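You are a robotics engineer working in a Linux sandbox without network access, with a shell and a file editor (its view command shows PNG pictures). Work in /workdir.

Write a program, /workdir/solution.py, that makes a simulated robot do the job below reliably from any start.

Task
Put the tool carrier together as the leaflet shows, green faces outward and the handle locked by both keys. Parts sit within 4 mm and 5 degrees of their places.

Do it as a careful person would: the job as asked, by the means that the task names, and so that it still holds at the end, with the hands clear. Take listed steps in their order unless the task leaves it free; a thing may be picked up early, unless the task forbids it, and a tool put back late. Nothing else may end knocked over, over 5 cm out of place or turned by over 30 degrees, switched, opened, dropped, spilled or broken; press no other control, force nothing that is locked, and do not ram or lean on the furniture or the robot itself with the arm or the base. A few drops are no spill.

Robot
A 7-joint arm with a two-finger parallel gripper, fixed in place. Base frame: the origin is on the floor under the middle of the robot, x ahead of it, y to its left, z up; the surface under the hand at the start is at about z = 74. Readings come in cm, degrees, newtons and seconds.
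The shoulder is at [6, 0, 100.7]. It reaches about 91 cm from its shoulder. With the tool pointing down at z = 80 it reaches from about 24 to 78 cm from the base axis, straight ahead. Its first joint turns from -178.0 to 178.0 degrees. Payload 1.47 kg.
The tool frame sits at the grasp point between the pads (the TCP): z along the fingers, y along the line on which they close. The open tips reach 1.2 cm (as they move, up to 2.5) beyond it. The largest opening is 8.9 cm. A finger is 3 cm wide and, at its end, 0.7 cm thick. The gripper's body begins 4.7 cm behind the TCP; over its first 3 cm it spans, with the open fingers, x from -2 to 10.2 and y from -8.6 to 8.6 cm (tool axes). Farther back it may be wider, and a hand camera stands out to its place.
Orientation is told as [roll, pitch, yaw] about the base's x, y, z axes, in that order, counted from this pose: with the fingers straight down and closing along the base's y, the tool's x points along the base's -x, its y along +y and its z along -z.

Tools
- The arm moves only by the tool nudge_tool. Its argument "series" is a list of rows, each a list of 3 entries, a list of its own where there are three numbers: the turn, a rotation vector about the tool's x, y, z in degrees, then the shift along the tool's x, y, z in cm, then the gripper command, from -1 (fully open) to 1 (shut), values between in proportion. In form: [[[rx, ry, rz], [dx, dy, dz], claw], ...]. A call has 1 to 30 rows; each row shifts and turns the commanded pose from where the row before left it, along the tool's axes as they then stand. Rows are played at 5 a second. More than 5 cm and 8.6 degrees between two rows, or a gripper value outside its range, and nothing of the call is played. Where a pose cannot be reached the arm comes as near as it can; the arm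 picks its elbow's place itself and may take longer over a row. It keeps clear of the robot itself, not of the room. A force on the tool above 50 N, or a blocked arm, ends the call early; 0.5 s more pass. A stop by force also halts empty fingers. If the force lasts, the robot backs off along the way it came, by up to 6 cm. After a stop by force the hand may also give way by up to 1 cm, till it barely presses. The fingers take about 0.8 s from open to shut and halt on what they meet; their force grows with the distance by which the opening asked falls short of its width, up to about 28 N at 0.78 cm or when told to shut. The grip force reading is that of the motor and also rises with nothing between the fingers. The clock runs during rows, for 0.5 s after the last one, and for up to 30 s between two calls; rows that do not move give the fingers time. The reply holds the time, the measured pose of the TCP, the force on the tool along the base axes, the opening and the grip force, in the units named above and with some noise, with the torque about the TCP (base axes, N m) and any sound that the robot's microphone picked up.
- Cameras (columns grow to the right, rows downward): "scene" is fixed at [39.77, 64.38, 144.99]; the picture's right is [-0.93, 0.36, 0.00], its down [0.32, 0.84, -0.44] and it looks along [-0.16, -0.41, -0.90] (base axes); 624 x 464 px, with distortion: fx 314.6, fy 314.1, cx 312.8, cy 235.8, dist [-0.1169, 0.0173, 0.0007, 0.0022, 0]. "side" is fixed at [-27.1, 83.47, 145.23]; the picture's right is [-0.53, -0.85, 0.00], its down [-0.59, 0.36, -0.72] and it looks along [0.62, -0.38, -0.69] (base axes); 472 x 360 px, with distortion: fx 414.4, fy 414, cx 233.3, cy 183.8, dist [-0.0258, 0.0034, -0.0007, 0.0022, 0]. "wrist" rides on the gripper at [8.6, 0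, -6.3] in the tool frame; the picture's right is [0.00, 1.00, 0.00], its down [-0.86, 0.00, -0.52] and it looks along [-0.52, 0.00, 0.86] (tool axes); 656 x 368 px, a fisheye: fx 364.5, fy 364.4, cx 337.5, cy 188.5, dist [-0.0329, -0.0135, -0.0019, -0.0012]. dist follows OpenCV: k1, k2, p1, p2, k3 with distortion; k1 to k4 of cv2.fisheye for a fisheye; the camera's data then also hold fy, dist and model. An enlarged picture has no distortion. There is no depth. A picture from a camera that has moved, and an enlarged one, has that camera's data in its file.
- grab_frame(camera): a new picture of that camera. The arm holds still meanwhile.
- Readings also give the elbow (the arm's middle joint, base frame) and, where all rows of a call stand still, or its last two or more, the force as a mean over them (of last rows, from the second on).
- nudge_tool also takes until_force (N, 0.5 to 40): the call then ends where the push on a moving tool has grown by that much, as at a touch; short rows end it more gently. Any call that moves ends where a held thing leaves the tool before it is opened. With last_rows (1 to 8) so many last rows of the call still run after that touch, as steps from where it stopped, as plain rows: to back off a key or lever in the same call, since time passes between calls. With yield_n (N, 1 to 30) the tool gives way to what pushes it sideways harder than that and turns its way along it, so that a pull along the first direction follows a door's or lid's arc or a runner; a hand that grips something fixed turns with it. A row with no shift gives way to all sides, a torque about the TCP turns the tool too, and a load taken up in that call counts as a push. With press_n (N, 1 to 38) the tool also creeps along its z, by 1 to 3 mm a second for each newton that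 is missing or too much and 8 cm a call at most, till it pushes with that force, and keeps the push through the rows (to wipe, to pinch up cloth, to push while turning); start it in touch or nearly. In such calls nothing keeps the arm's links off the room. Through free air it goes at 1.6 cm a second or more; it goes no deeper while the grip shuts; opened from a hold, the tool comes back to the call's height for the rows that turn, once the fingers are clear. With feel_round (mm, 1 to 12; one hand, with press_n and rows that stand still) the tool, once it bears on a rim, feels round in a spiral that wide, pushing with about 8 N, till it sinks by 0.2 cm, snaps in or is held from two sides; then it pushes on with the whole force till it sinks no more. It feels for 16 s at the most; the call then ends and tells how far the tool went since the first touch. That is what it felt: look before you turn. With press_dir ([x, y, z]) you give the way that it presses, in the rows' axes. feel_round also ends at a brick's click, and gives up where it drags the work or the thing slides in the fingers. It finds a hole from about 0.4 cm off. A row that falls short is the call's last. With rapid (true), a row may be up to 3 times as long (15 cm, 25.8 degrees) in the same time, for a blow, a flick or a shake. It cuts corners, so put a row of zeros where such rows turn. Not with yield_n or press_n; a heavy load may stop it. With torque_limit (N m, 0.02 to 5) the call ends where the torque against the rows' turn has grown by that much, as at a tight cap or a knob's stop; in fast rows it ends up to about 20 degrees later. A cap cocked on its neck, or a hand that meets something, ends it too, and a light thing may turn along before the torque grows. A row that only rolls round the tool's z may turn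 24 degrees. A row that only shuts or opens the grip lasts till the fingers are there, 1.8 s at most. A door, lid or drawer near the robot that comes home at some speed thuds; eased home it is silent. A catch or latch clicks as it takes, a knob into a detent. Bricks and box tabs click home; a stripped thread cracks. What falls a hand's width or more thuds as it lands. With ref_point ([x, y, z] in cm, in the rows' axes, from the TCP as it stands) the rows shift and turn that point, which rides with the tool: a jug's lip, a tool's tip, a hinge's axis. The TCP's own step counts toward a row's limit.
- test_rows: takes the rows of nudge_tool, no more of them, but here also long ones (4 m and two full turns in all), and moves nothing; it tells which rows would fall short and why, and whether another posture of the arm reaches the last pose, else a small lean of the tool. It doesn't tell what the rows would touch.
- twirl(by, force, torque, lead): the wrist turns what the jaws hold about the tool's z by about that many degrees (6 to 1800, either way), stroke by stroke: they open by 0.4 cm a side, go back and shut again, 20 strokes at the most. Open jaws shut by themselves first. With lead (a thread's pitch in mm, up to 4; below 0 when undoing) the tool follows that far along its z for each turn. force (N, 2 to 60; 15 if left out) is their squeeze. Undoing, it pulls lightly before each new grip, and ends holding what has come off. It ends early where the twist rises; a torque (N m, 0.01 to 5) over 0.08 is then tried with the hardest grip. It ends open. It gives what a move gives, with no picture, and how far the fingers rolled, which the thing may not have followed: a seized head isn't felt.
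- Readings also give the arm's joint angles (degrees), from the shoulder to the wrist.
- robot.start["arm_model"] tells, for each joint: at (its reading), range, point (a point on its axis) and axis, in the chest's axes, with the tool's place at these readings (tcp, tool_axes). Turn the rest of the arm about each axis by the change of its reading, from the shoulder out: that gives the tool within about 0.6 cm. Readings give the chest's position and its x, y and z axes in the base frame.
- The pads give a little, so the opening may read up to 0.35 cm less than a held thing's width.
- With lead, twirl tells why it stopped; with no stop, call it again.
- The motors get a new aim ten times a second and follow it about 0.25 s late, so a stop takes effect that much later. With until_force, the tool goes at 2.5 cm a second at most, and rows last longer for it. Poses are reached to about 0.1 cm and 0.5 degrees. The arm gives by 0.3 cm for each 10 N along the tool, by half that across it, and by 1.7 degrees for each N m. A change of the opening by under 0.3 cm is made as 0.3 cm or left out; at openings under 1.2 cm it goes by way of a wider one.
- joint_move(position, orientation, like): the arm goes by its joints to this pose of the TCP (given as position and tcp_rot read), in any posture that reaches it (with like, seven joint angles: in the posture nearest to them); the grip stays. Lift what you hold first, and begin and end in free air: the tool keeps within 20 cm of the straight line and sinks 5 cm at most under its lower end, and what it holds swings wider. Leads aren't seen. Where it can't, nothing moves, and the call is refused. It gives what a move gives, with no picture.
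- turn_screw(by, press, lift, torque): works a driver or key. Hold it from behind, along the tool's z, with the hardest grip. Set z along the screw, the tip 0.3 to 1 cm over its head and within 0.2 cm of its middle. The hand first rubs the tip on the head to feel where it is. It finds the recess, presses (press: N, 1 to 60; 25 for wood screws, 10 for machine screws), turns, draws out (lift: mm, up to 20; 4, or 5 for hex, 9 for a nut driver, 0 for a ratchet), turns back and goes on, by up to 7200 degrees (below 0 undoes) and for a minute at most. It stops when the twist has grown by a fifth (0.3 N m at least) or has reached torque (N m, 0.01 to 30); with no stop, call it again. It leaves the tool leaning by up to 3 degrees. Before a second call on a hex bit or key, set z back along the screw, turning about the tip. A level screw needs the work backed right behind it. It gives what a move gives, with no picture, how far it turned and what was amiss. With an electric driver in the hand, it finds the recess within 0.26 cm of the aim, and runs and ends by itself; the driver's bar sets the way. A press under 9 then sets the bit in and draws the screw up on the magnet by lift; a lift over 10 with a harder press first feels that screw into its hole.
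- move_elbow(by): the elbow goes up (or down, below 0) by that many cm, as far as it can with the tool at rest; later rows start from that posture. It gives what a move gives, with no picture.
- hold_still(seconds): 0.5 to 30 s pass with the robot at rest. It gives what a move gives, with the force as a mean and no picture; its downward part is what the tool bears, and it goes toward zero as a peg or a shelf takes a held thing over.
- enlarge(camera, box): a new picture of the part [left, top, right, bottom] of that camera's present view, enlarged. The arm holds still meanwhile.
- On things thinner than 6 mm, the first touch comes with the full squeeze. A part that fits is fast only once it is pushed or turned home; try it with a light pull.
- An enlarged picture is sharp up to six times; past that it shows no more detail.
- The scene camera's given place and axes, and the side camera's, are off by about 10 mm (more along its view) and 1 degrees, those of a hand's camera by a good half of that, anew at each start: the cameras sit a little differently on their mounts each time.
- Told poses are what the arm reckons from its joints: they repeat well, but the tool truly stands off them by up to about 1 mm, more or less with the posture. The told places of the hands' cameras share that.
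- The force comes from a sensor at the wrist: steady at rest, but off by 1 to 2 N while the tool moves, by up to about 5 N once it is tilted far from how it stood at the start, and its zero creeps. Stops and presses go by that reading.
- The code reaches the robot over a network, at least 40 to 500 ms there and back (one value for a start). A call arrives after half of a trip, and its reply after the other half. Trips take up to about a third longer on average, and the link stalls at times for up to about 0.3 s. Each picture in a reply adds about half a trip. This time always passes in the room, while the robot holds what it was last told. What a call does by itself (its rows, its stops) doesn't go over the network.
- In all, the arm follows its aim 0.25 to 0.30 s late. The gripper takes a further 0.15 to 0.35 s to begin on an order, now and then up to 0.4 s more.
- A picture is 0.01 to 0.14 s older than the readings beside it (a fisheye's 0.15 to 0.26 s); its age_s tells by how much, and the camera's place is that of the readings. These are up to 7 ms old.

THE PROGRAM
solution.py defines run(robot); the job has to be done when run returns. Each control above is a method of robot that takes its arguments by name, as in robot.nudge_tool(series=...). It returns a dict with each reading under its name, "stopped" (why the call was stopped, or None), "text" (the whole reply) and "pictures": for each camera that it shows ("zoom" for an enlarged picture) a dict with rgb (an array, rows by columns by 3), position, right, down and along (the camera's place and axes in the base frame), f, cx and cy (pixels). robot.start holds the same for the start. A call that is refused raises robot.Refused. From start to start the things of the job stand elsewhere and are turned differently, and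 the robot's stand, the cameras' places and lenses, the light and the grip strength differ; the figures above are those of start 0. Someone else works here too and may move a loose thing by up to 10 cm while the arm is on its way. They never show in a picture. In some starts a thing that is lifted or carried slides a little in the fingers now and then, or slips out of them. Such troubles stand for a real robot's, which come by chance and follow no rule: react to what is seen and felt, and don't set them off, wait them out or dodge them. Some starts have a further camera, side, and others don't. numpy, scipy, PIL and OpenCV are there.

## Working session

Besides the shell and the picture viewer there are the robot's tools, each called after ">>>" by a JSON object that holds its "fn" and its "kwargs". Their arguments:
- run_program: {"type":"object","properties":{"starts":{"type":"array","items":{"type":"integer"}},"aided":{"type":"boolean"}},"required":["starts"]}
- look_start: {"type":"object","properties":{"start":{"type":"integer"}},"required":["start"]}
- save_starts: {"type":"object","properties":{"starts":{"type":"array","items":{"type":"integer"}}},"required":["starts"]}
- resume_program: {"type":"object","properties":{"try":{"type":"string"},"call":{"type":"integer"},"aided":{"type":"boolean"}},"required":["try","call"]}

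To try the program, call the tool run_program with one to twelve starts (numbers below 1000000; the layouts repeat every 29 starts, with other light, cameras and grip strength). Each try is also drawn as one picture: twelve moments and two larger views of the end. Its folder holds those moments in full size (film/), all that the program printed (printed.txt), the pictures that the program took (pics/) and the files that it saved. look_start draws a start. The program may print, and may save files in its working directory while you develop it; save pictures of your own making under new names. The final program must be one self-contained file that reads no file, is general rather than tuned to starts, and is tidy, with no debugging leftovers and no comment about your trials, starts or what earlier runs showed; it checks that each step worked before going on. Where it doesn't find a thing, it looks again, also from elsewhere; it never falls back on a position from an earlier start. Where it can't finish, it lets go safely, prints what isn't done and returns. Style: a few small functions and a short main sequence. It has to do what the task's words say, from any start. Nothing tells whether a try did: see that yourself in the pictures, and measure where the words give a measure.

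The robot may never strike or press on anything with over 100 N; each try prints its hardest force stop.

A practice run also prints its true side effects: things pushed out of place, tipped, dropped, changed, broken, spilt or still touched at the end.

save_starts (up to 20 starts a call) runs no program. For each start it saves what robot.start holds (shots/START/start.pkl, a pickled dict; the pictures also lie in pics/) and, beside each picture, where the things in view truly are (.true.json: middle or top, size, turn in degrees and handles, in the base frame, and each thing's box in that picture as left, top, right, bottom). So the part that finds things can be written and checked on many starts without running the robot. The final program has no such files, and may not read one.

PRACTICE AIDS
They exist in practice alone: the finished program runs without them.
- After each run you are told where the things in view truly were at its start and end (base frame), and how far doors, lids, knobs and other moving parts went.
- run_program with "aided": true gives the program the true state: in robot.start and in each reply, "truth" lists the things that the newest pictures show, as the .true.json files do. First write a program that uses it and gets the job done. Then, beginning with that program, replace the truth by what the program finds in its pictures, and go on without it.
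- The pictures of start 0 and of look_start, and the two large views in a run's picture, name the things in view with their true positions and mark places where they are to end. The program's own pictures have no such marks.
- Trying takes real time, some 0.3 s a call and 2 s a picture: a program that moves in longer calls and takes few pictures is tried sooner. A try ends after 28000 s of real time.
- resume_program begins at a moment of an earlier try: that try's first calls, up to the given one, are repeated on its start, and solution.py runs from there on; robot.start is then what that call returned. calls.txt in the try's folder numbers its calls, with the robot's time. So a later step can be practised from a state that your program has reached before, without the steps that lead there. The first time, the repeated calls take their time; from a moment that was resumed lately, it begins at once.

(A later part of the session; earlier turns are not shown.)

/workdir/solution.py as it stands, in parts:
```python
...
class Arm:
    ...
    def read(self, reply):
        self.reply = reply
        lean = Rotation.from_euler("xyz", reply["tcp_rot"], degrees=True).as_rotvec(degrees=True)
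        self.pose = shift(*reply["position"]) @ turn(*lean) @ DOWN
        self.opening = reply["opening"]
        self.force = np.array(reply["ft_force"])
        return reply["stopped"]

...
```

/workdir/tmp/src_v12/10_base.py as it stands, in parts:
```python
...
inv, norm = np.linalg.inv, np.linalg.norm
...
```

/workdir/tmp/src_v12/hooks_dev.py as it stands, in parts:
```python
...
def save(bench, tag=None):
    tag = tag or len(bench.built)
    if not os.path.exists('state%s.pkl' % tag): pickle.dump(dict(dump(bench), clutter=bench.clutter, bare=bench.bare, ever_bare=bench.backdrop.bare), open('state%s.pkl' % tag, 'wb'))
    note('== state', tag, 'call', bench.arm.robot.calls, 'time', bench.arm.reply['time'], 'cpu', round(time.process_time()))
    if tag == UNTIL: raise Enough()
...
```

View /workdir/runs/063_start82/film.png

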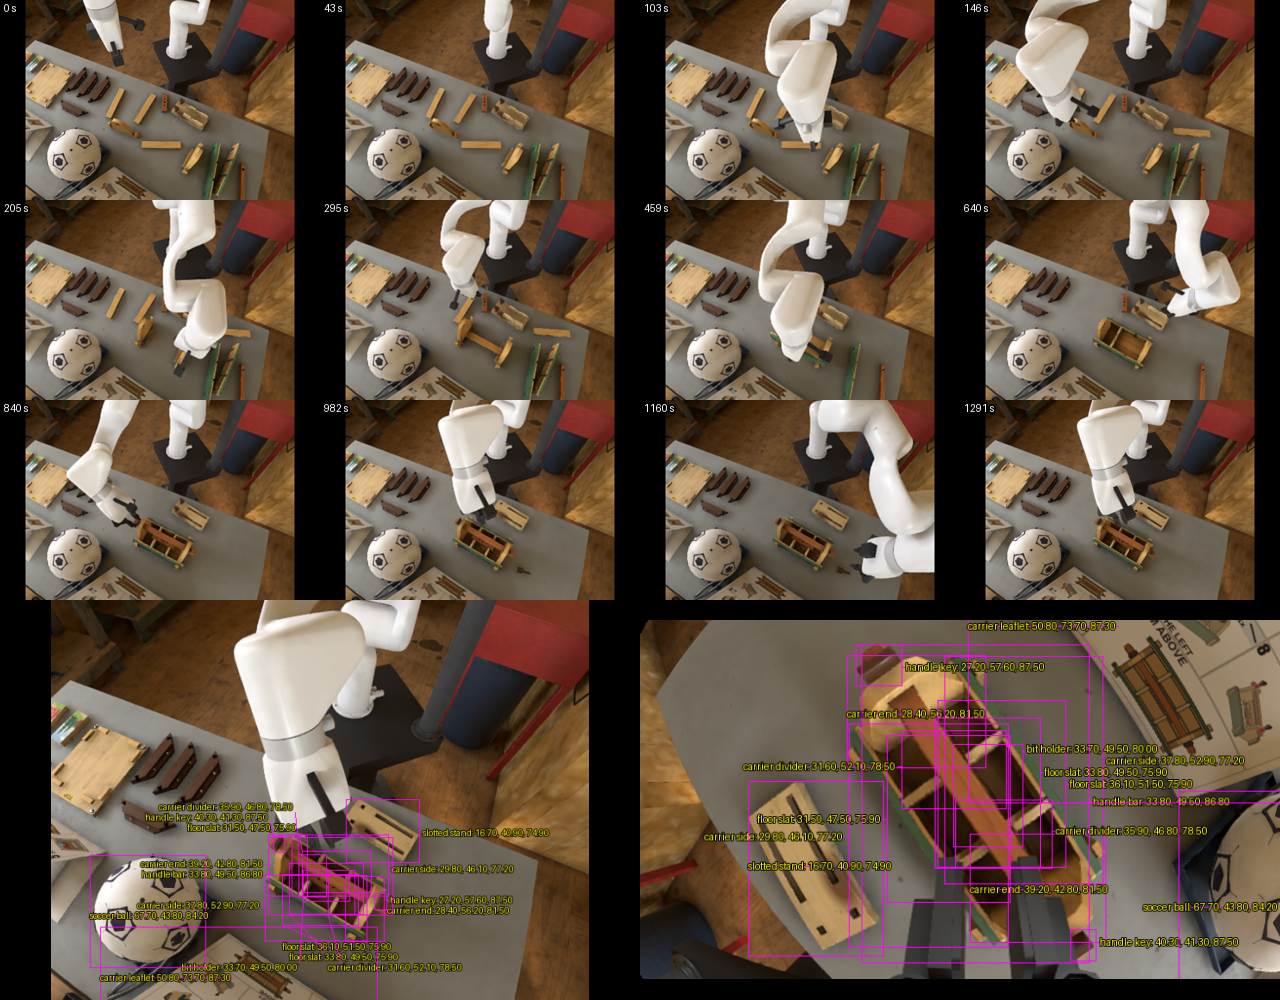

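>>> {"fn": "run_program", "kwargs": {"starts": [83,84,85,86,87]}}

```text
start 83: the program ran to its end; ended at 1100 s after 442 calls; force stops 0; side effects: none; picture: runs/064_start83/film.png
truly, at the start (base frame, cm): carrier end middle [39.7, 51.4, 81.5], turned -38.0 degrees; carrier end middle [59.1, 26.2, 81.5], turned -131.0 degrees; floor slat middle [48.2, 21.6, 74.7], turned -26.0 degrees; floor slat middle [46.4, 40.3, 74.7], turned -57.0 degrees; floor slat middle [63.7, 9.0, 74.7], turned 47.0 degrees; carrier side middle [26.6, 57.5, 77.2], turned 50.0 degrees; carrier divider middle [27.9, 33.2, 76.4], turned 66.0 degrees; handle key middle [36.0, 29.6, 77.3], turned 66.0 degrees; carrier side middle [20.9, 57.8, 77.2], turned -137.0 degrees; carrier divider middle [29.9, 37.6, 76.4], turned 66.0 degrees; handle key middle [37.9, 34.0, 77.3], turned 66.0 degrees; bit holder middle [25.6, 48.8, 74.8], turned 55.0 degrees; handle bar middle [22.2, 65.4, 75.1], turned 44.0 degrees
truly, at the end (base frame, cm): carrier end middle [47.2, 22.2, 81.5], turned -52.0 degrees; carrier end middle [57.9, 8.6, 81.5], turned 128.0 degrees; floor slat middle [54.9, 17.3, 75.9], turned 128.0 degrees; floor slat middle [50.2, 13.6, 75.9], turned -52.0 degrees; floor slat middle [52.5, 15.4, 75.9], turned 128.0 degrees; carrier side middle [48.4, 12.2, 77.2], turned -52.0 degrees; carrier divider middle [50.4, 18.0, 78.5], turned 128.0 degrees; handle key middle [59.0, 7.2, 87.5], turned 128.0 degrees; carrier side middle [56.6, 18.6, 77.2], turned 128.0 degrees; carrier divider middle [54.7, 12.7, 78.5], turned -52.0 degrees; handle key middle [46.1, 23.7, 87.5], turned -52.0 degrees; bit holder middle [52.5, 15.4, 80.0], turned 129.0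 degrees; handle bar middle [52.6, 15.4, 86.8], turned -52.0 degrees; walnut rail middle [68.0, 5.1, 74.9], turned 44.0 degrees; soccer ball middle [77.7, 33.1, 84.2], turned -53.0 degrees; walnut rail middle [73.7, -0.6, 74.9], turned 46.0 degrees
The tool carrier is together and its handle is locked.

start 84: the program ran to its end; ended at 987 s after 420 calls; force stops 0; side effects: none; picture: runs/064_start84/film.png
truly, at the start (base frame, cm): carrier end middle [25.0, 53.7, 81.5], turned -12.0 degrees; carrier end middle [52.1, 29.5, 81.5], turned -139.0 degrees; floor slat middle [37.5, 47.8, 74.7], turned 75.0 degrees; floor slat middle [42.8, 19.4, 74.7], turned 41.0 degrees; floor slat middle [58.3, 15.4, 74.7], turned 58.0 degrees; carrier side middle [19.0, 60.5, 77.2], turned 44.0 degrees; carrier divider middle [19.3, 33.6, 76.4], turned 65.0 degrees; handle key middle [27.3, 29.9, 77.3], turned 65.0 degrees; carrier side middle [18.5, 69.2, 77.2], turned -136.0 degrees; carrier divider middle [21.3, 37.9, 76.4], turned 65.0 degrees; handle key middle [29.3, 34.2, 77.3], turned 65.0 degrees; bit holder middle [36.7, 25.2, 74.8], turned -99.0 degrees; handle bar middle [13.1, 70.1, 75.1], turned -134.0 degrees; slotted stand middle [22.5, 34.7, 74.9], turned -25.0 degrees
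truly, at the end (base frame, cm): carrier end middle [31.2, 50.8, 81.5], turned -35.0 degrees; carrier end middle [45.4, 41.0, 81.5], turned 145.0 degrees; floor slat middle [38.4, 45.9, 75.9], turned -35.0 degrees; floor slat middle [36.6, 43.5, 75.9], turned 145.0 degrees; floor slat middle [40.1, 48.4, 75.9], turned 145.0 degrees; carrier side middle [41.3, 50.2, 77.2], turned 145.0 degrees; carrier divider middle [41.1, 43.9, 78.5], turned 145.0 degrees; handle key middle [46.9, 39.9, 87.5], turned -35.0 degrees; carrier side middle [35.3, 41.6, 77.2], turned -35.0 degrees; carrier divider middle [35.5, 47.9, 78.5], turned 145.0 degrees; handle key middle [29.7, 51.8, 87.5], turned -35.0 degrees; bit holder middle [38.3, 45.9, 80.0], turned -36.0 degrees; handle bar middle [38.3, 45.9, 86.8], turned 145.0 degrees; slotted stand middle [22.5, 34.7, 74.9], turned -25.0 degrees; carrier leaflet middle [55.9, 67.2, 87.3], turned -43.0 degrees; soccer ball middle [71.9, 32.8, 84.2], turned -57.0 degrees
The tool carrier is together and its handle is locked.

start 85: the program ran to its end; ended at 922 s after 419 calls; force stops 0; side effects: none; picture: runs/064_start85/film.png
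truly, at the start (base frame, cm): carrier end middle [31.5, 56.4, 81.5], turned -32.0 degrees; carrier end middle [62.0, 30.4, 81.5], turned -169.0 degrees; floor slat middle [45.6, 29.2, 74.7], turned -131.0 degrees; floor slat middle [45.0, 17.9, 74.7], turned 46.0 degrees; floor slat middle [54.6, 13.7, 74.7], turned 46.0 degrees; carrier side middle [13.7, 51.7, 77.2], turned 37.0 degrees; carrier divider middle [17.0, 37.1, 76.4], turned 66.0 degrees; handle key middle [25.0, 33.5, 77.3], turned 66.0 degrees; carrier side middle [12.0, 59.5, 77.2], turned -132.0 degrees; carrier divider middle [18.9, 41.5, 76.4], turned 66.0 degrees; handle key middle [26.9, 37.9, 77.3], turned 66.0 degrees; bit holder middle [38.8, 41.6, 74.8], turned -41.0 degrees; handle bar middle [10.6, 66.7, 75.1], turned 48.0 degrees; slotted stand middle [20.1, 38.3, 74.9], turned -24.0 degrees
truly, at the end (base frame, cm): carrier end middle [32.3, 54.9, 81.5], turned -53.0 degrees; carrier end middle [42.6, 41.1, 81.5], turned 127.0 degrees; floor slat middle [35.0, 46.1, 75.9], turned -53.0 degrees; floor slat middle [37.4, 47.9, 75.9], turned 127.0 degrees; floor slat middle [39.8, 49.7, 75.9], turned 127.0 degrees; carrier side middle [33.2, 44.9, 77.2], turned -53.0 degrees; carrier divider middle [39.4, 45.3, 78.5], turned 127.0 degrees; handle key middle [31.1, 56.3, 87.5], turned -53.0 degrees; carrier side middle [41.6, 51.1, 77.2], turned 127.0 degrees; carrier divider middle [35.4, 50.7, 78.5], turned 127.0 degrees; handle key middle [43.7, 39.5, 87.5], turned -53.0 degrees; bit holder middle [37.4, 48.0, 80.0], turned 126.0 degrees; handle bar middle [37.4, 47.9, 86.8], turned 127.0 degrees; slotted stand middle [20.1, 38.4, 74.9], turned -24.0 degrees; carrier leaflet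 middle [55.1, 70.5, 87.3], turned -49.0 degrees
The tool carrier is together and its handle is locked.

start 86: the program ran to its end; ended at 952 s after 422 calls; force stops 0; side effects: none; picture: runs/064_start86/film.png
truly, at the start (base frame, cm): carrier end middle [36.0, 63.3, 81.5], turned -80.0 degrees; carrier end middle [66.8, 35.8, 81.5], turned -123.0 degrees; floor slat middle [55.9, 28.1, 74.7], turned -101.0 degrees; floor slat middle [50.8, 52.4, 74.7], turned -129.0 degrees; floor slat middle [60.7, 14.0, 74.7], turned 41.0 degrees; carrier side middle [25.8, 65.3, 77.2], turned 47.0 degrees; carrier divider middle [28.5, 44.3, 76.4], turned 51.0 degrees; handle key middle [35.3, 38.8, 77.3], turned 51.0 degrees; carrier side middle [21.5, 69.5, 77.2], turned -140.0 degrees; carrier divider middle [31.5, 48.1, 76.4], turned 51.0 degrees; handle key middle [38.3, 42.5, 77.3], turned 51.0 degrees; bit holder middle [61.7, 47.4, 74.8], turned -141.0 degrees; handle bar middle [13.3, 71.7, 75.1], turned -121.0 degrees; slotted stand middle [31.9, 44.7, 74.9], turned -39.0 degrees
truly, at the end (base frame, cm): carrier end middle [59.4, 23.2, 81.5], turned 131.0 degrees; carrier end middle [47.8, 36.0, 81.5], turned -49.0 degrees; floor slat middle [53.7, 29.7, 75.9], turned 132.0 degrees; floor slat middle [55.9, 31.6, 75.9], turned -48.0 degrees; floor slat middle [51.4, 27.7, 75.9], turned 132.0 degrees; carrier side middle [57.6, 33.0, 77.2], turned 132.0 degrees; carrier divider middle [51.4, 32.1, 78.5], turned 131.0 degrees; handle key middle [60.6, 21.8, 87.5], turned 132.0 degrees; carrier side middle [49.7, 26.1, 77.2], turned -48.0 degrees; carrier divider middle [56.0, 27.0, 78.5], turned 131.0 degrees; handle key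 middle [46.7, 37.3, 87.5], turned -48.0 degrees; bit holder middle [53.7, 29.5, 80.0], turned -48.0 degrees; handle bar middle [53.6, 29.5, 86.8], turned 132.0 degrees; walnut rail middle [68.0, 12.1, 74.9], turned 44.0 degrees; soccer ball middle [80.2, 43.0, 84.2], turned -61.0 degrees; slotted stand middle [31.8, 44.7, 74.9], turned -39.0 degrees
The tool carrier is together and its handle is locked.

start 87: the program ran to its end; ended at 957 s after 417 calls; force stops 0; side effects: none; picture: runs/064_start87/film.png
truly, at the start (base frame, cm): carrier end middle [33.3, 57.9, 81.5], turned -47.0 degrees; carrier end middle [57.6, 35.9, 81.5], turned -138.0 degrees; floor slat middle [47.7, 54.7, 74.7], turned 54.0 degrees; floor slat middle [51.4, 45.2, 74.7], turned 48.0 degrees; floor slat middle [51.0, 17.9, 74.7], turned -40.0 degrees; carrier side middle [31.4, 69.1, 77.2], turned 61.0 degrees; carrier divider middle [21.4, 45.0, 76.4], turned 61.0 degrees; handle key middle [29.1, 40.8, 77.3], turned 61.0 degrees; carrier side middle [19.4, 67.8, 77.2], turned -127.0 degrees; carrier divider middle [23.8, 49.2, 76.4], turned 61.0 degrees; handle key middle [31.5, 45.0, 77.3], turned 61.0 degrees; bit holder middle [38.1, 34.5, 74.8], turned -141.0 degrees; handle bar middle [16.9, 76.4, 75.1], turned 50.0 degrees; slotted stand middle [24.7, 46.0, 74.9], turned -29.0 degrees
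truly, at the end (base frame, cm): carrier end middle [57.9, 13.5, 81.5], turned 133.0 degrees; carrier end middle [46.0, 26.0, 81.5], turned -47.0 degrees; floor slat middle [49.9, 17.7, 75.9], turned 133.0 degrees; floor slat middle [54.3, 21.8, 75.9], turned 134.0 degrees; floor slat middle [52.1, 19.8, 75.9], turned -47.0 degrees; carrier side middle [48.1, 16.2, 77.2], turned -46.0 degrees; carrier divider middle [49.6, 22.2, 78.5], turned -47.0 degrees; handle key middle [59.2, 12.2, 87.5], turned 133.0 degrees; carrier side middle [55.8, 23.3, 77.2], turned 134.0 degrees; carrier divider middle [54.3, 17.3, 78.5], turned 133.0 degrees; handle key middle [44.7, 27.3, 87.5], turned -47.0 degrees; bit holder middle [51.9, 19.7, 80.0], turned -46.0 degrees; handle bar middle [52.0, 19.7, 86.8], turned -46.0 degrees; walnut rail middle [68.0, 12.1, 74.9], turned 44.0 degrees; walnut rail middle [73.7, 6.5, 74.9], turned 46.0 degrees; soccer ball middle [81.6, 39.3, 84.2], turned -51.0 degrees
The tool carrier is together and its handle is locked.
```

```bash
cd /workdir && md5sum solution.py && ls runs/064_start83 runs/064_start83/film && for r in runs/063_* runs/064_*; do echo "== $r"; cat $r/printed.txt | cut -c1-300 | tail -5; grep -ci "thud" $r/calls.txt; grep -i "thud\|left the tool\|slip" $r/calls.txt | cut -c1-260 | head -5; done; head -5 runs/063_start82/calls.txt | cut -c1-300
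```

```text
fc4e338fcbcbedc9337ca0361a51674e  solution.py
runs/064_start83:
calls.txt
film
film.png
pics
printed.txt
solution.py

runs/064_start83/film:
00_0s.png
01_37s.png
02_63s.png
03_128s.png
04_189s.png
05_269s.png
06_342s.png
07_477s.png
08_670s.png
09_882s.png
10_979s.png
11_1100s.png
== runs/063_start78
The tool carrier is together and its handle is locked.
0
== runs/063_start79
Step 1: the slat is not where it was.
The tool carrier is together and its handle is locked.
0
== runs/063_start80
The tool carrier is together and its handle is locked.
0
== runs/063_start81
The tool carrier is together and its handle is locked.
0
== runs/063_start82
Step 13: the key does not sit in its place.
The tool carrier is together and its handle is locked.
0
== runs/064_start83
The tool carrier is together and its handle is locked.
0
== runs/064_start84
The tool carrier is together and its handle is locked.
0
== runs/064_start85
The tool carrier is together and its handle is locked.
0
== runs/064_start86
The tool carrier is together and its handle is locked.
0
== runs/064_start87
The tool carrier is together and its handle is locked.
0
1 1.3 s nudge_tool
2 2.2 s nudge_tool
3 7.9 s nudge_tool
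4 8.2 s enlarge
5 12.0 s nudge_tool
```

```bash
cd /workdir && cat > tmp/final_check.py <<'EOF'
import numpy as np
# order: end,end,slat x3,side,div,key,side,div,key,holder,bar  (x,y,z,turn)
T={
78:[(61.4,35.0,81.5,-84),(63.1,17.9,81.5,96),(62.3,26.4,75.9,95),(59.3,26.2,75.9,95),(65.3,26.7,75.9,-85),(67.4,26.9,77.2,96),(62.6,23.1,78.5,96),(63.2,16.0,87.5,-84),(57.0,25.9,77.2,-84),(61.9,29.8,78.5,96),(61.3,36.9,87.5,-85),(62.2,26.4,80,96),(62.2,26.5,86.8,95)],
79:[(45.1,-0.3,81.5,-94),(44.1,-17.5,81.5,87),(44.7,-9.0,75.9,86),(41.7,-8.7,75.9,86),(47.7,-9.1,75.9,-94),(49.9,-9.2,77.2,86),(44.5,-12.3,78.5,87),(44.0,-19.4,87.5,-93),(39.4,-8.6,77.2,-94),(44.8,-5.5,78.5,87),(45.3,1.5,87.5,-93),(44.6,-8.9,80,-92),(44.7,-8.9,86.8,87)],
80:[(50.7,31.8,81.5,-89),(50.9,14.6,81.5,91),(47.7,23.1,75.9,91),(53.9,23.2,75.9,91),(50.8,23.2,75.9,-89),(56.0,23.3,77.2,91),(50.9,19.8,78.5,-89),(50.7,33.6,87.5,-89),(45.6,23.1,77.2,-89),(50.8,26.6,78.5,91),(50.9,12.7,87.5,91),(50.9,23.2,80,91),(50.8,23.2,86.8,-90)],
81:[(44.3,28.2,81.5,126),(34.1,42.1,81.5,-54),(39.3,35.2,75.9,126),(41.7,37.0,75.9,-54),(36.9,33.5,75.9,-54),(43.4,38.3,77.2,126),(41.2,32.5,78.5,127),(45.5,26.7,87.5,-54),(35.0,32.1,77.2,-54),(37.2,37.9,78.5,126),(33.1,43.6,87.5,-54),(39.2,35.2,80,126),(39.2,35.2,86.8,-54)],
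82:[(28.4,56.2,81.5,-50),(39.2,42.8,81.5,130),(36.1,51.5,75.9,-51),(31.5,47.5,75.9,129),(33.8,49.5,75.9,-51),(29.8,46.1,77.2,-51),(31.6,52.1,78.5,130),(40.3,41.3,87.5,-50),(37.8,52.9,77.2,129),(35.9,46.8,78.5,-50),(27.2,57.6,87.5,-51),(33.7,49.5,80,129),(33.8,49.5,86.8,129)],
83:[(47.2,22.2,81.5,-52),(57.9,8.6,81.5,128),(54.9,17.3,75.9,128),(50.2,13.6,75.9,-52),(52.5,15.4,75.9,128),(48.4,12.2,77.2,-52),(50.4,18.0,78.5,128),(59.0,7.2,87.5,128),(56.6,18.6,77.2,128),(54.7,12.7,78.5,-52),(46.1,23.7,87.5,-52),(52.5,15.4,80,129),(52.6,15.4,86.8,-52)],
84:[(31.2,50.8,81.5,-35),(45.4,41.0,81.5,145),(38.4,45.9,75.9,-35),(36.6,43.5,75.9,145),(40.1,48.4,75.9,145),(41.3,50.2,77.2,145),(41.1,43.9,78.5,145),(46.9,39.9,87.5,-35),(35.3,41.6,77.2,-35),(35.5,47.9,78.5,145),(29.7,51.8,87.5,-35),(38.3,45.9,80,-36),(38.3,45.9,86.8,145)],
85:[(32.3,54.9,81.5,-53),(42.6,41.1,81.5,127),(35.0,46.1,75.9,-53),(37.4,47.9,75.9,127),(39.8,49.7,75.9,127),(33.2,44.9,77.2,-53),(39.4,45.3,78.5,127),(31.1,56.3,87.5,-53),(41.6,51.1,77.2,127),(35.4,50.7,78.5,127),(43.7,39.5,87.5,-53),(37.4,48.0,80,126),(37.4,47.9,86.8,127)],
86:[(59.4,23.2,81.5,131),(47.8,36.0,81.5,-49),(53.7,29.7,75.9,132),(55.9,31.6,75.9,-48),(51.4,27.7,75.9,132),(57.6,33.0,77.2,132),(51.4,32.1,78.5,131),(60.6,21.8,87.5,132),(49.7,26.1,77.2,-48),(56.0,27.0,78.5,131),(46.7,37.3,87.5,-48),(53.7,29.5,80,-48),(53.6,29.5,86.8,132)],
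87:[(57.9,13.5,81.5,133),(46.0,26.0,81.5,-47),(49.9,17.7,75.9,133),(54.3,21.8,75.9,134),(52.1,19.8,75.9,-47),(48.1,16.2,77.2,-46),(49.6,22.2,78.5,-47),(59.2,12.2,87.5,133),(55.8,23.3,77.2,134),(54.3,17.3,78.5,133),(44.7,27.3,87.5,-47),(51.9,19.7,80,-46),(52.0,19.7,86.8,-46)]}
names='end end slat slat slat side div key side div key holder bar'.split()
nom={'end':[(8.6,0),(-8.6,0)],'slat':[(0,0),(0,3),(0,-3)],'side':[(0,5.2),(0,-5.2)],'div':[(3.4,0),(-3.4,0)],'key':[(10.45,0),(-10.45,0)],'holder':[(0,0)],'bar':[(0,0)]}
for s,P in T.items():
    P=np.array(P,float); c=(P[0,:2]+P[1,:2])/2; u=P[1,:2]-P[0,:2]; u/=np.linalg.norm(u); v=np.array([-u[1],u[0]])
    a=np.degrees(np.arctan2(u[1],u[0])); worst=0;wa=0;sides=[];ends=[]
    for n,p in zip(names,P):
        q=np.array([(p[:2]-c)@u,(p[:2]-c)@v])
        worst=max(worst,min(np.linalg.norm(q-np.array(m)) for m in nom[n]))
        wa=max(wa,abs((p[3]-a+90)%180-90))
        d=np.array([np.cos(np.radians(p[3])),np.sin(np.radians(p[3]))])
        if n=='side': sides.append(int(np.sign(np.array([-d[1],d[0]])@(p[:2]-c))))
        if n=='end': ends.append(int(np.sign(d@(c-p[:2]))))
    print(s,'worst %.1f mm %.1f deg'%(worst*10,wa),'sides',sides,'ends',ends)
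EOF
python3 tmp/final_check.py
python3 - <<'EOF'
from PIL import Image
import glob
ims=[]
for r in sorted(glob.glob('/workdir/runs/06[34]_*')):
    im=Image.open(r+'/film.png').convert('RGB')
    f=sorted(glob.glob(r+'/film/*'))[-1]
    ims.append(Image.open(f).convert('RGB').resize((468,348)))
W=Image.new('RGB',(468*4,348*3))
for i,m in enumerate(ims): W.paste(m,(468*(i%4),348*(i//4)))
W.save('/workdir/tmp/last_ten.png')
EOF
ls runs/063_start82/pics | tail -30 | tr '\n' ' '; sed -n '400,542p' runs/063_start82/calls.txt | awk '{printf "%s ", $0; if (NR%6==0) print ""}' | cut -c1-220
```

```text
78 worst 1.0 mm 0.7 deg sides [-1, -1] ends [1, 1]
79 worst 1.4 mm 1.3 deg sides [-1, -1] ends [1, 1]
80 worst 1.2 mm 0.7 deg sides [-1, -1] ends [1, 1]
81 worst 1.7 mm 0.7 deg sides [-1, -1] ends [1, 1]
82 worst 1.5 mm 1.1 deg sides [-1, -1] ends [1, 1]
83 worst 0.9 mm 0.8 deg sides [-1, -1] ends [1, 1]
84 worst 1.0 mm 1.4 deg sides [-1, -1] ends [1, 1]
85 worst 1.3 mm 0.7 deg sides [-1, -1] ends [1, 1]
86 worst 1.7 mm 1.2 deg sides [-1, -1] ends [1, 1]
87 worst 1.8 mm 0.6 deg sides [-1, -1] ends [1, 1]
530_zoom.json 530_zoom.png 533_zoom.json 533_zoom.png 535_zoom.json 535_zoom.png 539_zoom.json 539_zoom.png 541_zoom.json 541_zoom.png 546_zoom.json 546_zoom.png 555_zoom.json 555_zoom.png 557_zoom.json 557_zoom.png 563_zoom.json 563_zoom.png 576_zoom.json 576_zoom.png 578_zoom.json 578_zoom.png 583_zoom.json 583_zoom.png 586_zoom.json 586_zoom.png 596_zoom.json 596_zoom.png 599_zoom.json 599_zoom.png 400 940.4 s nudge_tool 401 942.0 s nudge_tool 402 947.8 s nudge_tool 403 949.3 s nudge_tool 404 955.1 s nudge_tool 405 960.0 s nudge_tool 
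406 961.4 s nudge_tool 407 962.7 s nudge_tool 408 964.0 s nudge_tool 409 967.2 s nudge_tool 410 971.5 s nudge_tool 411 973.6 s nudge_tool 
412 977.0 s nudge_tool 413 977.3 s enlarge 414 981.7 s nudge_tool 415 982.0 s enlarge 416 988.8 s nudge_tool 417 989.0 s enlarge 
418 993.7 s nudge_tool 419 993.9 s enlarge 420 998.6 s nudge_tool 421 1000.0 s joint_move 422 1000.2 s enlarge 423 1004.9 s nudge_tool 
424 1006.3 s nudge_tool 425 1007.4 s nudge_tool 426 1009.4 s nudge_tool 427 1013.3 s nudge_tool 428 1013.5 s enlarge 429 1017.2 s nudge_tool 
430 1017.4 s enlarge 431 1021.1 s nudge_tool 432 1021.3 s enlarge 433 1025.0 s nudge_tool 434 1025.2 s enlarge 435 1029.0 s nudge_tool 
436 1029.2 s enlarge 437 1032.8 s nudge_tool 438 1033.0 s enlarge 439 1036.7 s nudge_tool 440 1038.5 s joint_move 441 1038.7 s enlarge 
442 1042.4 s nudge_tool 443 1042.6 s enlarge 444 1047.4 s nudge_tool 445 1047.6 s enlarge 446 1051.8 s nudge_tool 447 1052.0 s enlarge 
448 1056.1 s nudge_tool 449 1056.4 s enlarge 450 1060.5 s nudge_tool 451 1062.4 s joint_move 452 1062.6 s enlarge 453 1069.6 s nudge_tool 
454 1070.9 s nudge_tool 455 1071.1 s enlarge 456 1075.0 s nudge_tool 457 1075.2 s enlarge 458 1079.1 s nudge_tool 459 1079.3 s enlarge 
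460 1083.4 s nudge_tool 461 1083.6 s enlarge 462 1095.0 s nudge_tool 463 1096.2 s nudge_tool 464 1096.4 s enlarge 465 1100.7 s nudge_tool 
466 1100.9 s enlarge 467 1105.0 s nudge_tool 468 1106.5 s joint_move 469 1106.8 s enlarge 470 1110.6 s nudge_tool 471 1110.8 s enlarge 
472 1114.9 s nudge_tool 473 1115.1 s enlarge 474 1119.4 s nudge_tool 475 1120.8 s joint_move 476 1121.0 s enlarge 477 1146.2 s nudge_tool 
478 1147.2 s nudge_tool 479 1147.5 s enlarge 480 1151.9 s nudge_tool 481 1152.2 s enlarge 482 1159.5 s nudge_tool 483 1164.2 s nudge_tool 
484 1164.5 s enlarge 485 1167.3 s nudge_tool 486 1167.5 s enlarge 487 1170.2 s nudge_tool 488 1171.7 s nudge_tool 489 1173.4 s nudge_tool 
490 1179.2 s nudge_tool 491 1179.4 s enlarge 492 1182.1 s nudge_tool 493 1183.2 s nudge_tool 494 1185.7 s nudge_tool 495 1187.0 s nudge_tool 
496 1188.3 s nudge_tool 497 1190.5 s nudge_tool 498 1194.5 s nudge_tool 499 1197.4 s nudge_tool 500 1197.7 s enlarge 501 1200.5 s nudge_tool 
502 1200.8 s enlarge 503 1203.6 s nudge_tool 504 1205.2 s nudge_tool 505 1207.0 s nudge_tool 506 1213.8 s nudge_tool 507 1215.7 s nudge_tool 
508 1215.9 s enlarge 509 1218.0 s nudge_tool 510 1219.2 s nudge_tool 511 1223.6 s nudge_tool 512 1225.0 s nudge_tool 513 1226.3 s nudge_tool 
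514 1227.9 s nudge_tool 515 1232.8 s nudge_tool 516 1235.2 s nudge_tool 517 1237.3 s joint_move 518 1240.4 s nudge_tool 519 1245.2 s nudge_tool 
520 1245.4 s enlarge 521 1248.3 s nudge_tool 522 1248.5 s enlarge 523 1250.5 s nudge_tool 524 1252.0 s nudge_tool 525 1253.7 s nudge_tool 
526 1259.3 s nudge_tool 527 1259.5 s enlarge 528 1261.2 s nudge_tool 529 1262.9 s nudge_tool 530 1263.1 s enlarge 531 1264.8 s nudge_tool 
532 1265.9 s nudge_tool 533 1270.0 s nudge_tool 534 1275.8 s nudge_tool 535 1278.1 s nudge_tool 536 1279.5 s nudge_tool 537 1280.9 s nudge_tool 
538 1282.2 s nudge_tool 539 1285.5 s nudge_tool 540 1285.8 s enlarge 541 1290.3 s nudge_tool 542 1290.5 s enlarge 
```

View /workdir/tmp/last_ten.png

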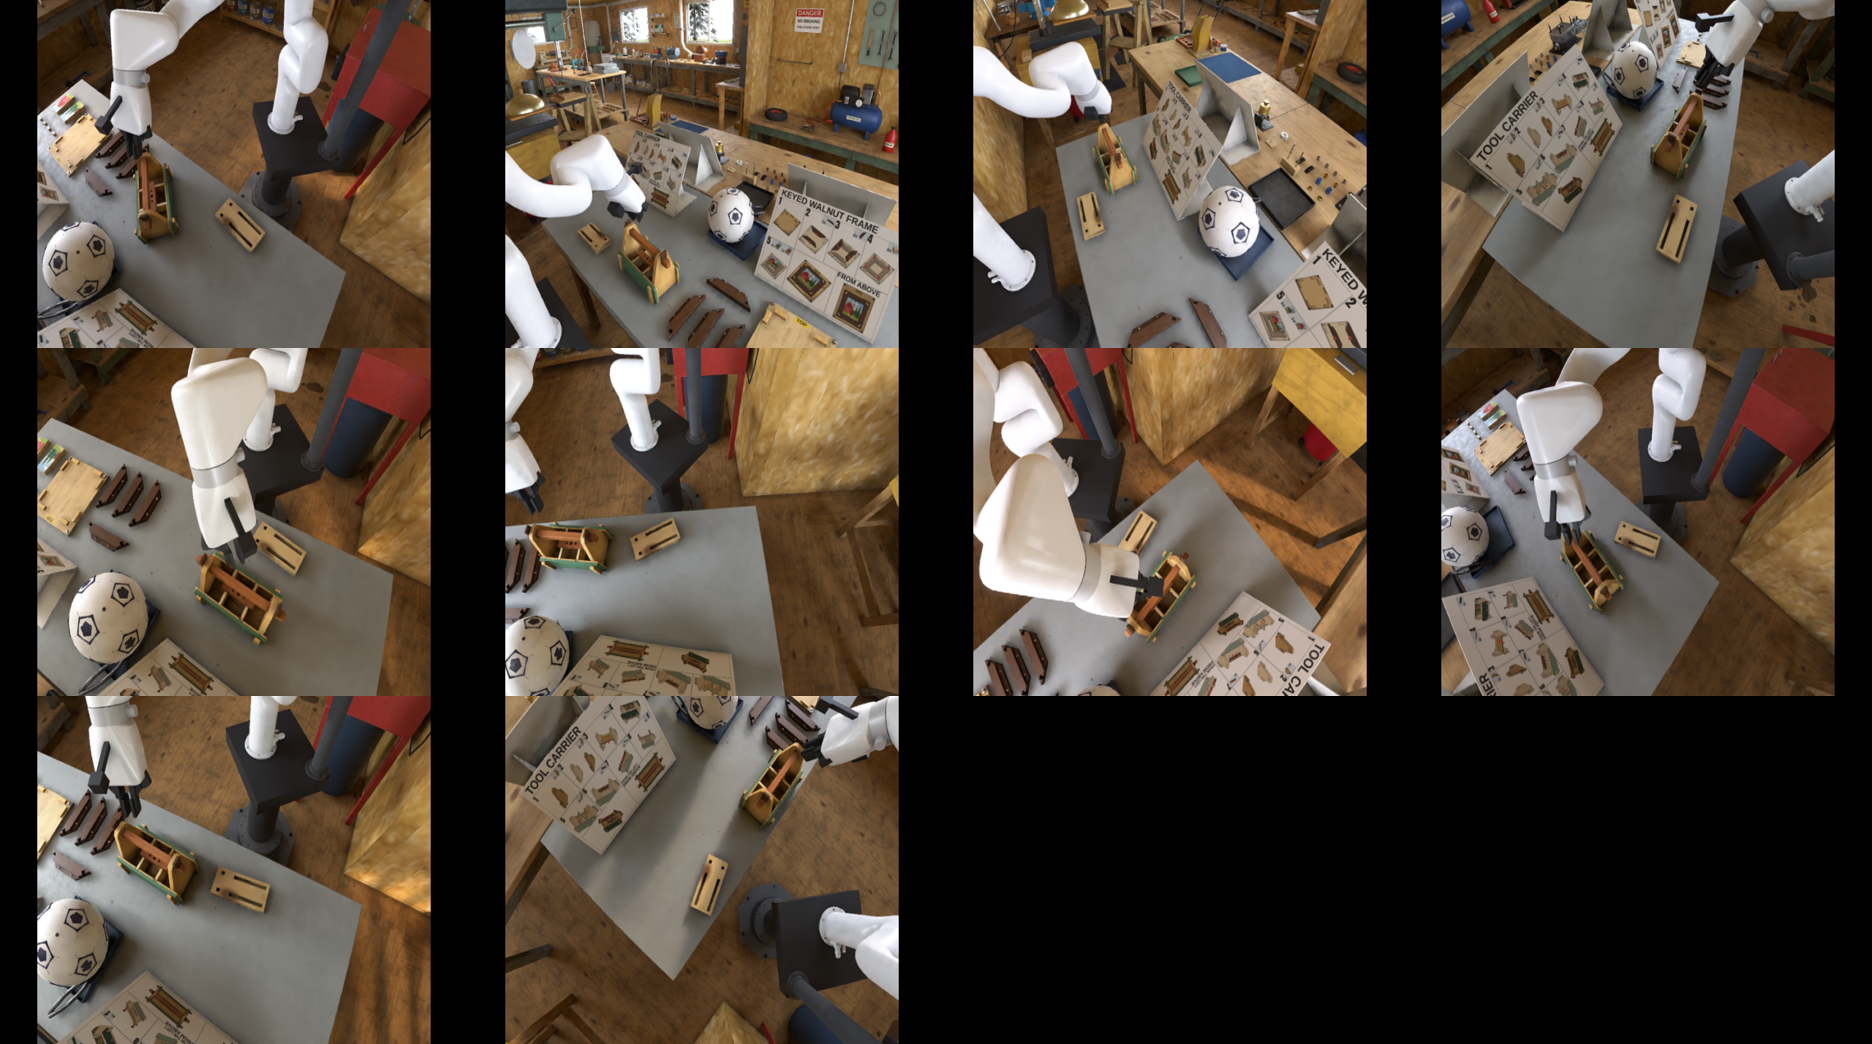

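```bash
cd /workdir && python3 - <<'EOF'
import glob, json, os
from PIL import Image, ImageDraw
r='runs/063_start82'
calls=[l.split() for l in open(r+'/calls.txt')]
en=[(int(c[0]),c[1]) for c in calls if c[3] in('enlarge','grab_frame')]
pics=sorted(glob.glob(r+'/pics/*_zoom.png'))
print(len(en),len(pics))
print(open(pics[-1].replace('.png','.json')).read()[:600])
print([os.path.basename(p) for p in sorted(glob.glob(r+'/pics/*.png'))][:20])
if len(pics)<=len(en):
    en=en[-len(pics):]
sel=[(e,p) for e,p in zip(en,pics) if 360<=e[0]<=420]
print([(e,os.path.basename(p)) for e,p in sel])
W=Image.new('RGB',(480*4,300*((len(sel)+3)//4)))
for i,(e,p) in enumerate(sel):
    m=Image.open(p).convert('RGB'); m.thumbnail((480,300)); ImageDraw.Draw(m).text((4,4),str(e),fill='yellow'); W.paste(m,(480*(i%4),300*(i//4)))
W.save('tmp/k82.png')
EOF
sed -n '360,413p' runs/063_start82/calls.txt | awk '{printf "%s | ", $0; if (NR%6==0) print ""}'; grep -n "^def " solution.py | sed -n '60,200p' | tr '\n' ' ' | cut -c1-5000
```

```text
146 146
{"position": [33.68, 50.88, 109.96], "right": [0.9955, 0.0941, 0.0028], "down": [0.0938, -0.9941, 0.0541], "along": [0.0079, -0.0536, -0.9986], "f": 378.5, "cx": 328.9, "cy": 336.2, "age_s": 0.2}
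['000_scene.png', '000_side.png', '000_wrist.png', '005_zoom.png', '007_zoom.png', '010_zoom.png', '012_zoom.png', '015_zoom.png', '017_zoom.png', '021_zoom.png', '024_zoom.png', '026_zoom.png', '029_zoom.png', '033_zoom.png', '037_zoom.png', '041_zoom.png', '044_zoom.png', '046_zoom.png', '049_zoom.png', '054_zoom.png']
[((360, '853.3'), '409_zoom.png'), ((363, '863.1'), '412_zoom.png'), ((365, '866.2'), '414_zoom.png'), ((370, '877.3'), '419_zoom.png'), ((373, '881.0'), '422_zoom.png'), ((381, '897.5'), '431_zoom.png'), ((383, '902.3'), '433_zoom.png'), ((386, '912.3'), '436_zoom.png'), ((388, '915.4'), '438_zoom.png'), ((393, '926.5'), '443_zoom.png'), ((396, '930.3'), '446_zoom.png'), ((413, '977.3'), '464_zoom.png'), ((415, '982.0'), '467_zoom.png'), ((417, '989.0'), '469_zoom.png'), ((419, '993.9'), '471_zoom.png')]
360 853.3 s enlarge | 361 858.1 s nudge_tool | 362 862.9 s nudge_tool | 363 863.1 s enlarge | 364 866.0 s nudge_tool | 365 866.2 s enlarge | 
366 868.1 s nudge_tool | 367 869.6 s nudge_tool | 368 871.4 s nudge_tool | 369 877.1 s nudge_tool | 370 877.3 s enlarge | 371 879.1 s nudge_tool | 
372 880.9 s nudge_tool | 373 881.0 s enlarge | 374 882.9 s nudge_tool | 375 884.1 s nudge_tool | 376 889.8 s nudge_tool | 377 891.2 s nudge_tool | 
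378 892.5 s nudge_tool | 379 894.1 s nudge_tool | 380 897.3 s nudge_tool | 381 897.5 s enlarge | 382 902.1 s nudge_tool | 383 902.3 s enlarge | 
384 907.2 s nudge_tool | 385 912.1 s nudge_tool | 386 912.3 s enlarge | 387 915.2 s nudge_tool | 388 915.4 s enlarge | 389 917.3 s nudge_tool | 
390 918.9 s nudge_tool | 391 920.6 s nudge_tool | 392 926.2 s nudge_tool | 393 926.5 s enlarge | 394 928.2 s nudge_tool | 395 930.0 s nudge_tool | 
396 930.3 s enlarge | 397 932.1 s nudge_tool | 398 933.2 s nudge_tool | 399 934.7 s nudge_tool | 400 940.4 s nudge_tool | 401 942.0 s nudge_tool | 
402 947.8 s nudge_tool | 403 949.3 s nudge_tool | 404 955.1 s nudge_tool | 405 960.0 s nudge_tool | 406 961.4 s nudge_tool | 407 962.7 s nudge_tool | 
408 964.0 s nudge_tool | 409 967.2 s nudge_tool | 410 971.5 s nudge_tool | 411 973.6 s nudge_tool | 412 977.0 s nudge_tool | 413 977.3 s enlarge | 
916:def thinned(points, spacing): 920:def confirmed(part, views, others, least=0.6): 927:def stand_contents(parts): 931:def missing(parts): 935:def find_standing(views, parts): 950:def askew_in_stand(parts): 957:def find_fallen(views, parts, lost, backdrop): 973:def turned_right(part, views, others, backdrop): 1011:def standing_grips(shape, tips): 1022:def prong_grips(): 1030:def any_grips(shape): 1051:def lean_of(pose, grip): 1055:def lands(shape, grip, place): 1060:def grips(shape, pose, place, tips=None): 1072:def by_tail(grip): 1077:def clearance(solid, pose, points): 1082:def hand_room(tool, width, points): 1089:def strain(tool, width, points, wanted): 1099:def leaned(tool, angle): 1103:def backed_off(tool, part, distance): 1108:def lookouts(part, tool, opening): 1116:def way_in_cost(part, tool, opening, points): 1127:def ways_to_take(part, place, points, tips=None): 1142:def best_grip(part, place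, points, ways=None): 1156:def within_reach(tool): 1164:def route(start, goal, width, points, held=None): 1181:def distance_map(points): 1189:def table_spots(length, width): 1198:def spread_out(poses, cost, count): 1209:def clouds(parts, *more): 1213:def end_order(site, parts, clutter): 1226:def later_cost(site, parts, clutter): 1241:def in_the_way(site, parts): 1247:def choose_site(parts, clutter, bare): 1269:def next_rests(part): 1280:def choose_parking(part, site, others, clutter, bare, held=None): 1306:def lying_on(part, parts): 1315:def blocking(part, movable, fixed): 1323:def push_paths(part): 1340:def choose_push(part, movable, fixed, bare): 1446:def follow_carrier(bench, views): 1459:def check_carrier(bench, views): 1470:def close_views(bench, attempt): 1480:def seek(bench, views, new, attempt): 1490:def take_stock(bench, attempt): 1521:def check_there(bench, part, views): 1526:def sight(bench, part): 1537:def grasp(bench, part, grip): 1550:def take(bench, part, grip): 1564:def pick(bench, part, grip): 1571:def measure(bench, margin=15): 1594:def bring(bench, pose, step=3.5, **guard): 1599:def wriggle(bench, pose, sway): 1607:def lower(bench, pose, step=0.15, sways=(0.12, 0.22)): 1618:def let_go(bench, rise): 1630:def set_down(bench, place): 1643:def withdraw(bench): 1657:def parking(bench, part, held=None): 1669:def free_hand(bench): 1683:def push(bench, part): 1699:def tidy(bench, part, waiting=()): 1714:def fetch(bench, parts, place, tips=None): 1731:def survey(bench, angles=((-35, 10), (35, 28))): 1740:def sits_right(bench, views): 1749:def inspect(bench): 1762:def spanning(a, b, height): 1767:def carrier_frame(bench): 1774:def seat(bench, step): 1794:def seated(bench, step, part): 1803:def clear_site(bench, name): 1813:def stand_end(bench, step): 1829:def push_slat(bench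, side): 1848:def true_end(bench, room, tolerance): 1877:def insert(bench, step, flip, aside, above, margin): 1895:def press_home(bench, part): 1905:def drop_in(bench, step): 1934:def slide_bar(bench, back, length, aside, gently): 1944:def wobble_bar(bench, back, length): 1953:def line_up(bench, home, short, offset, push): 1968:def feed_bar(bench, mouth, stops): 1997:def tail_grip(bench, bar): 2006:def thread_bar(bench, step): 2021:def do_step(bench, step): 2042:def assemble(bench): 2057:def run(robot): 
```

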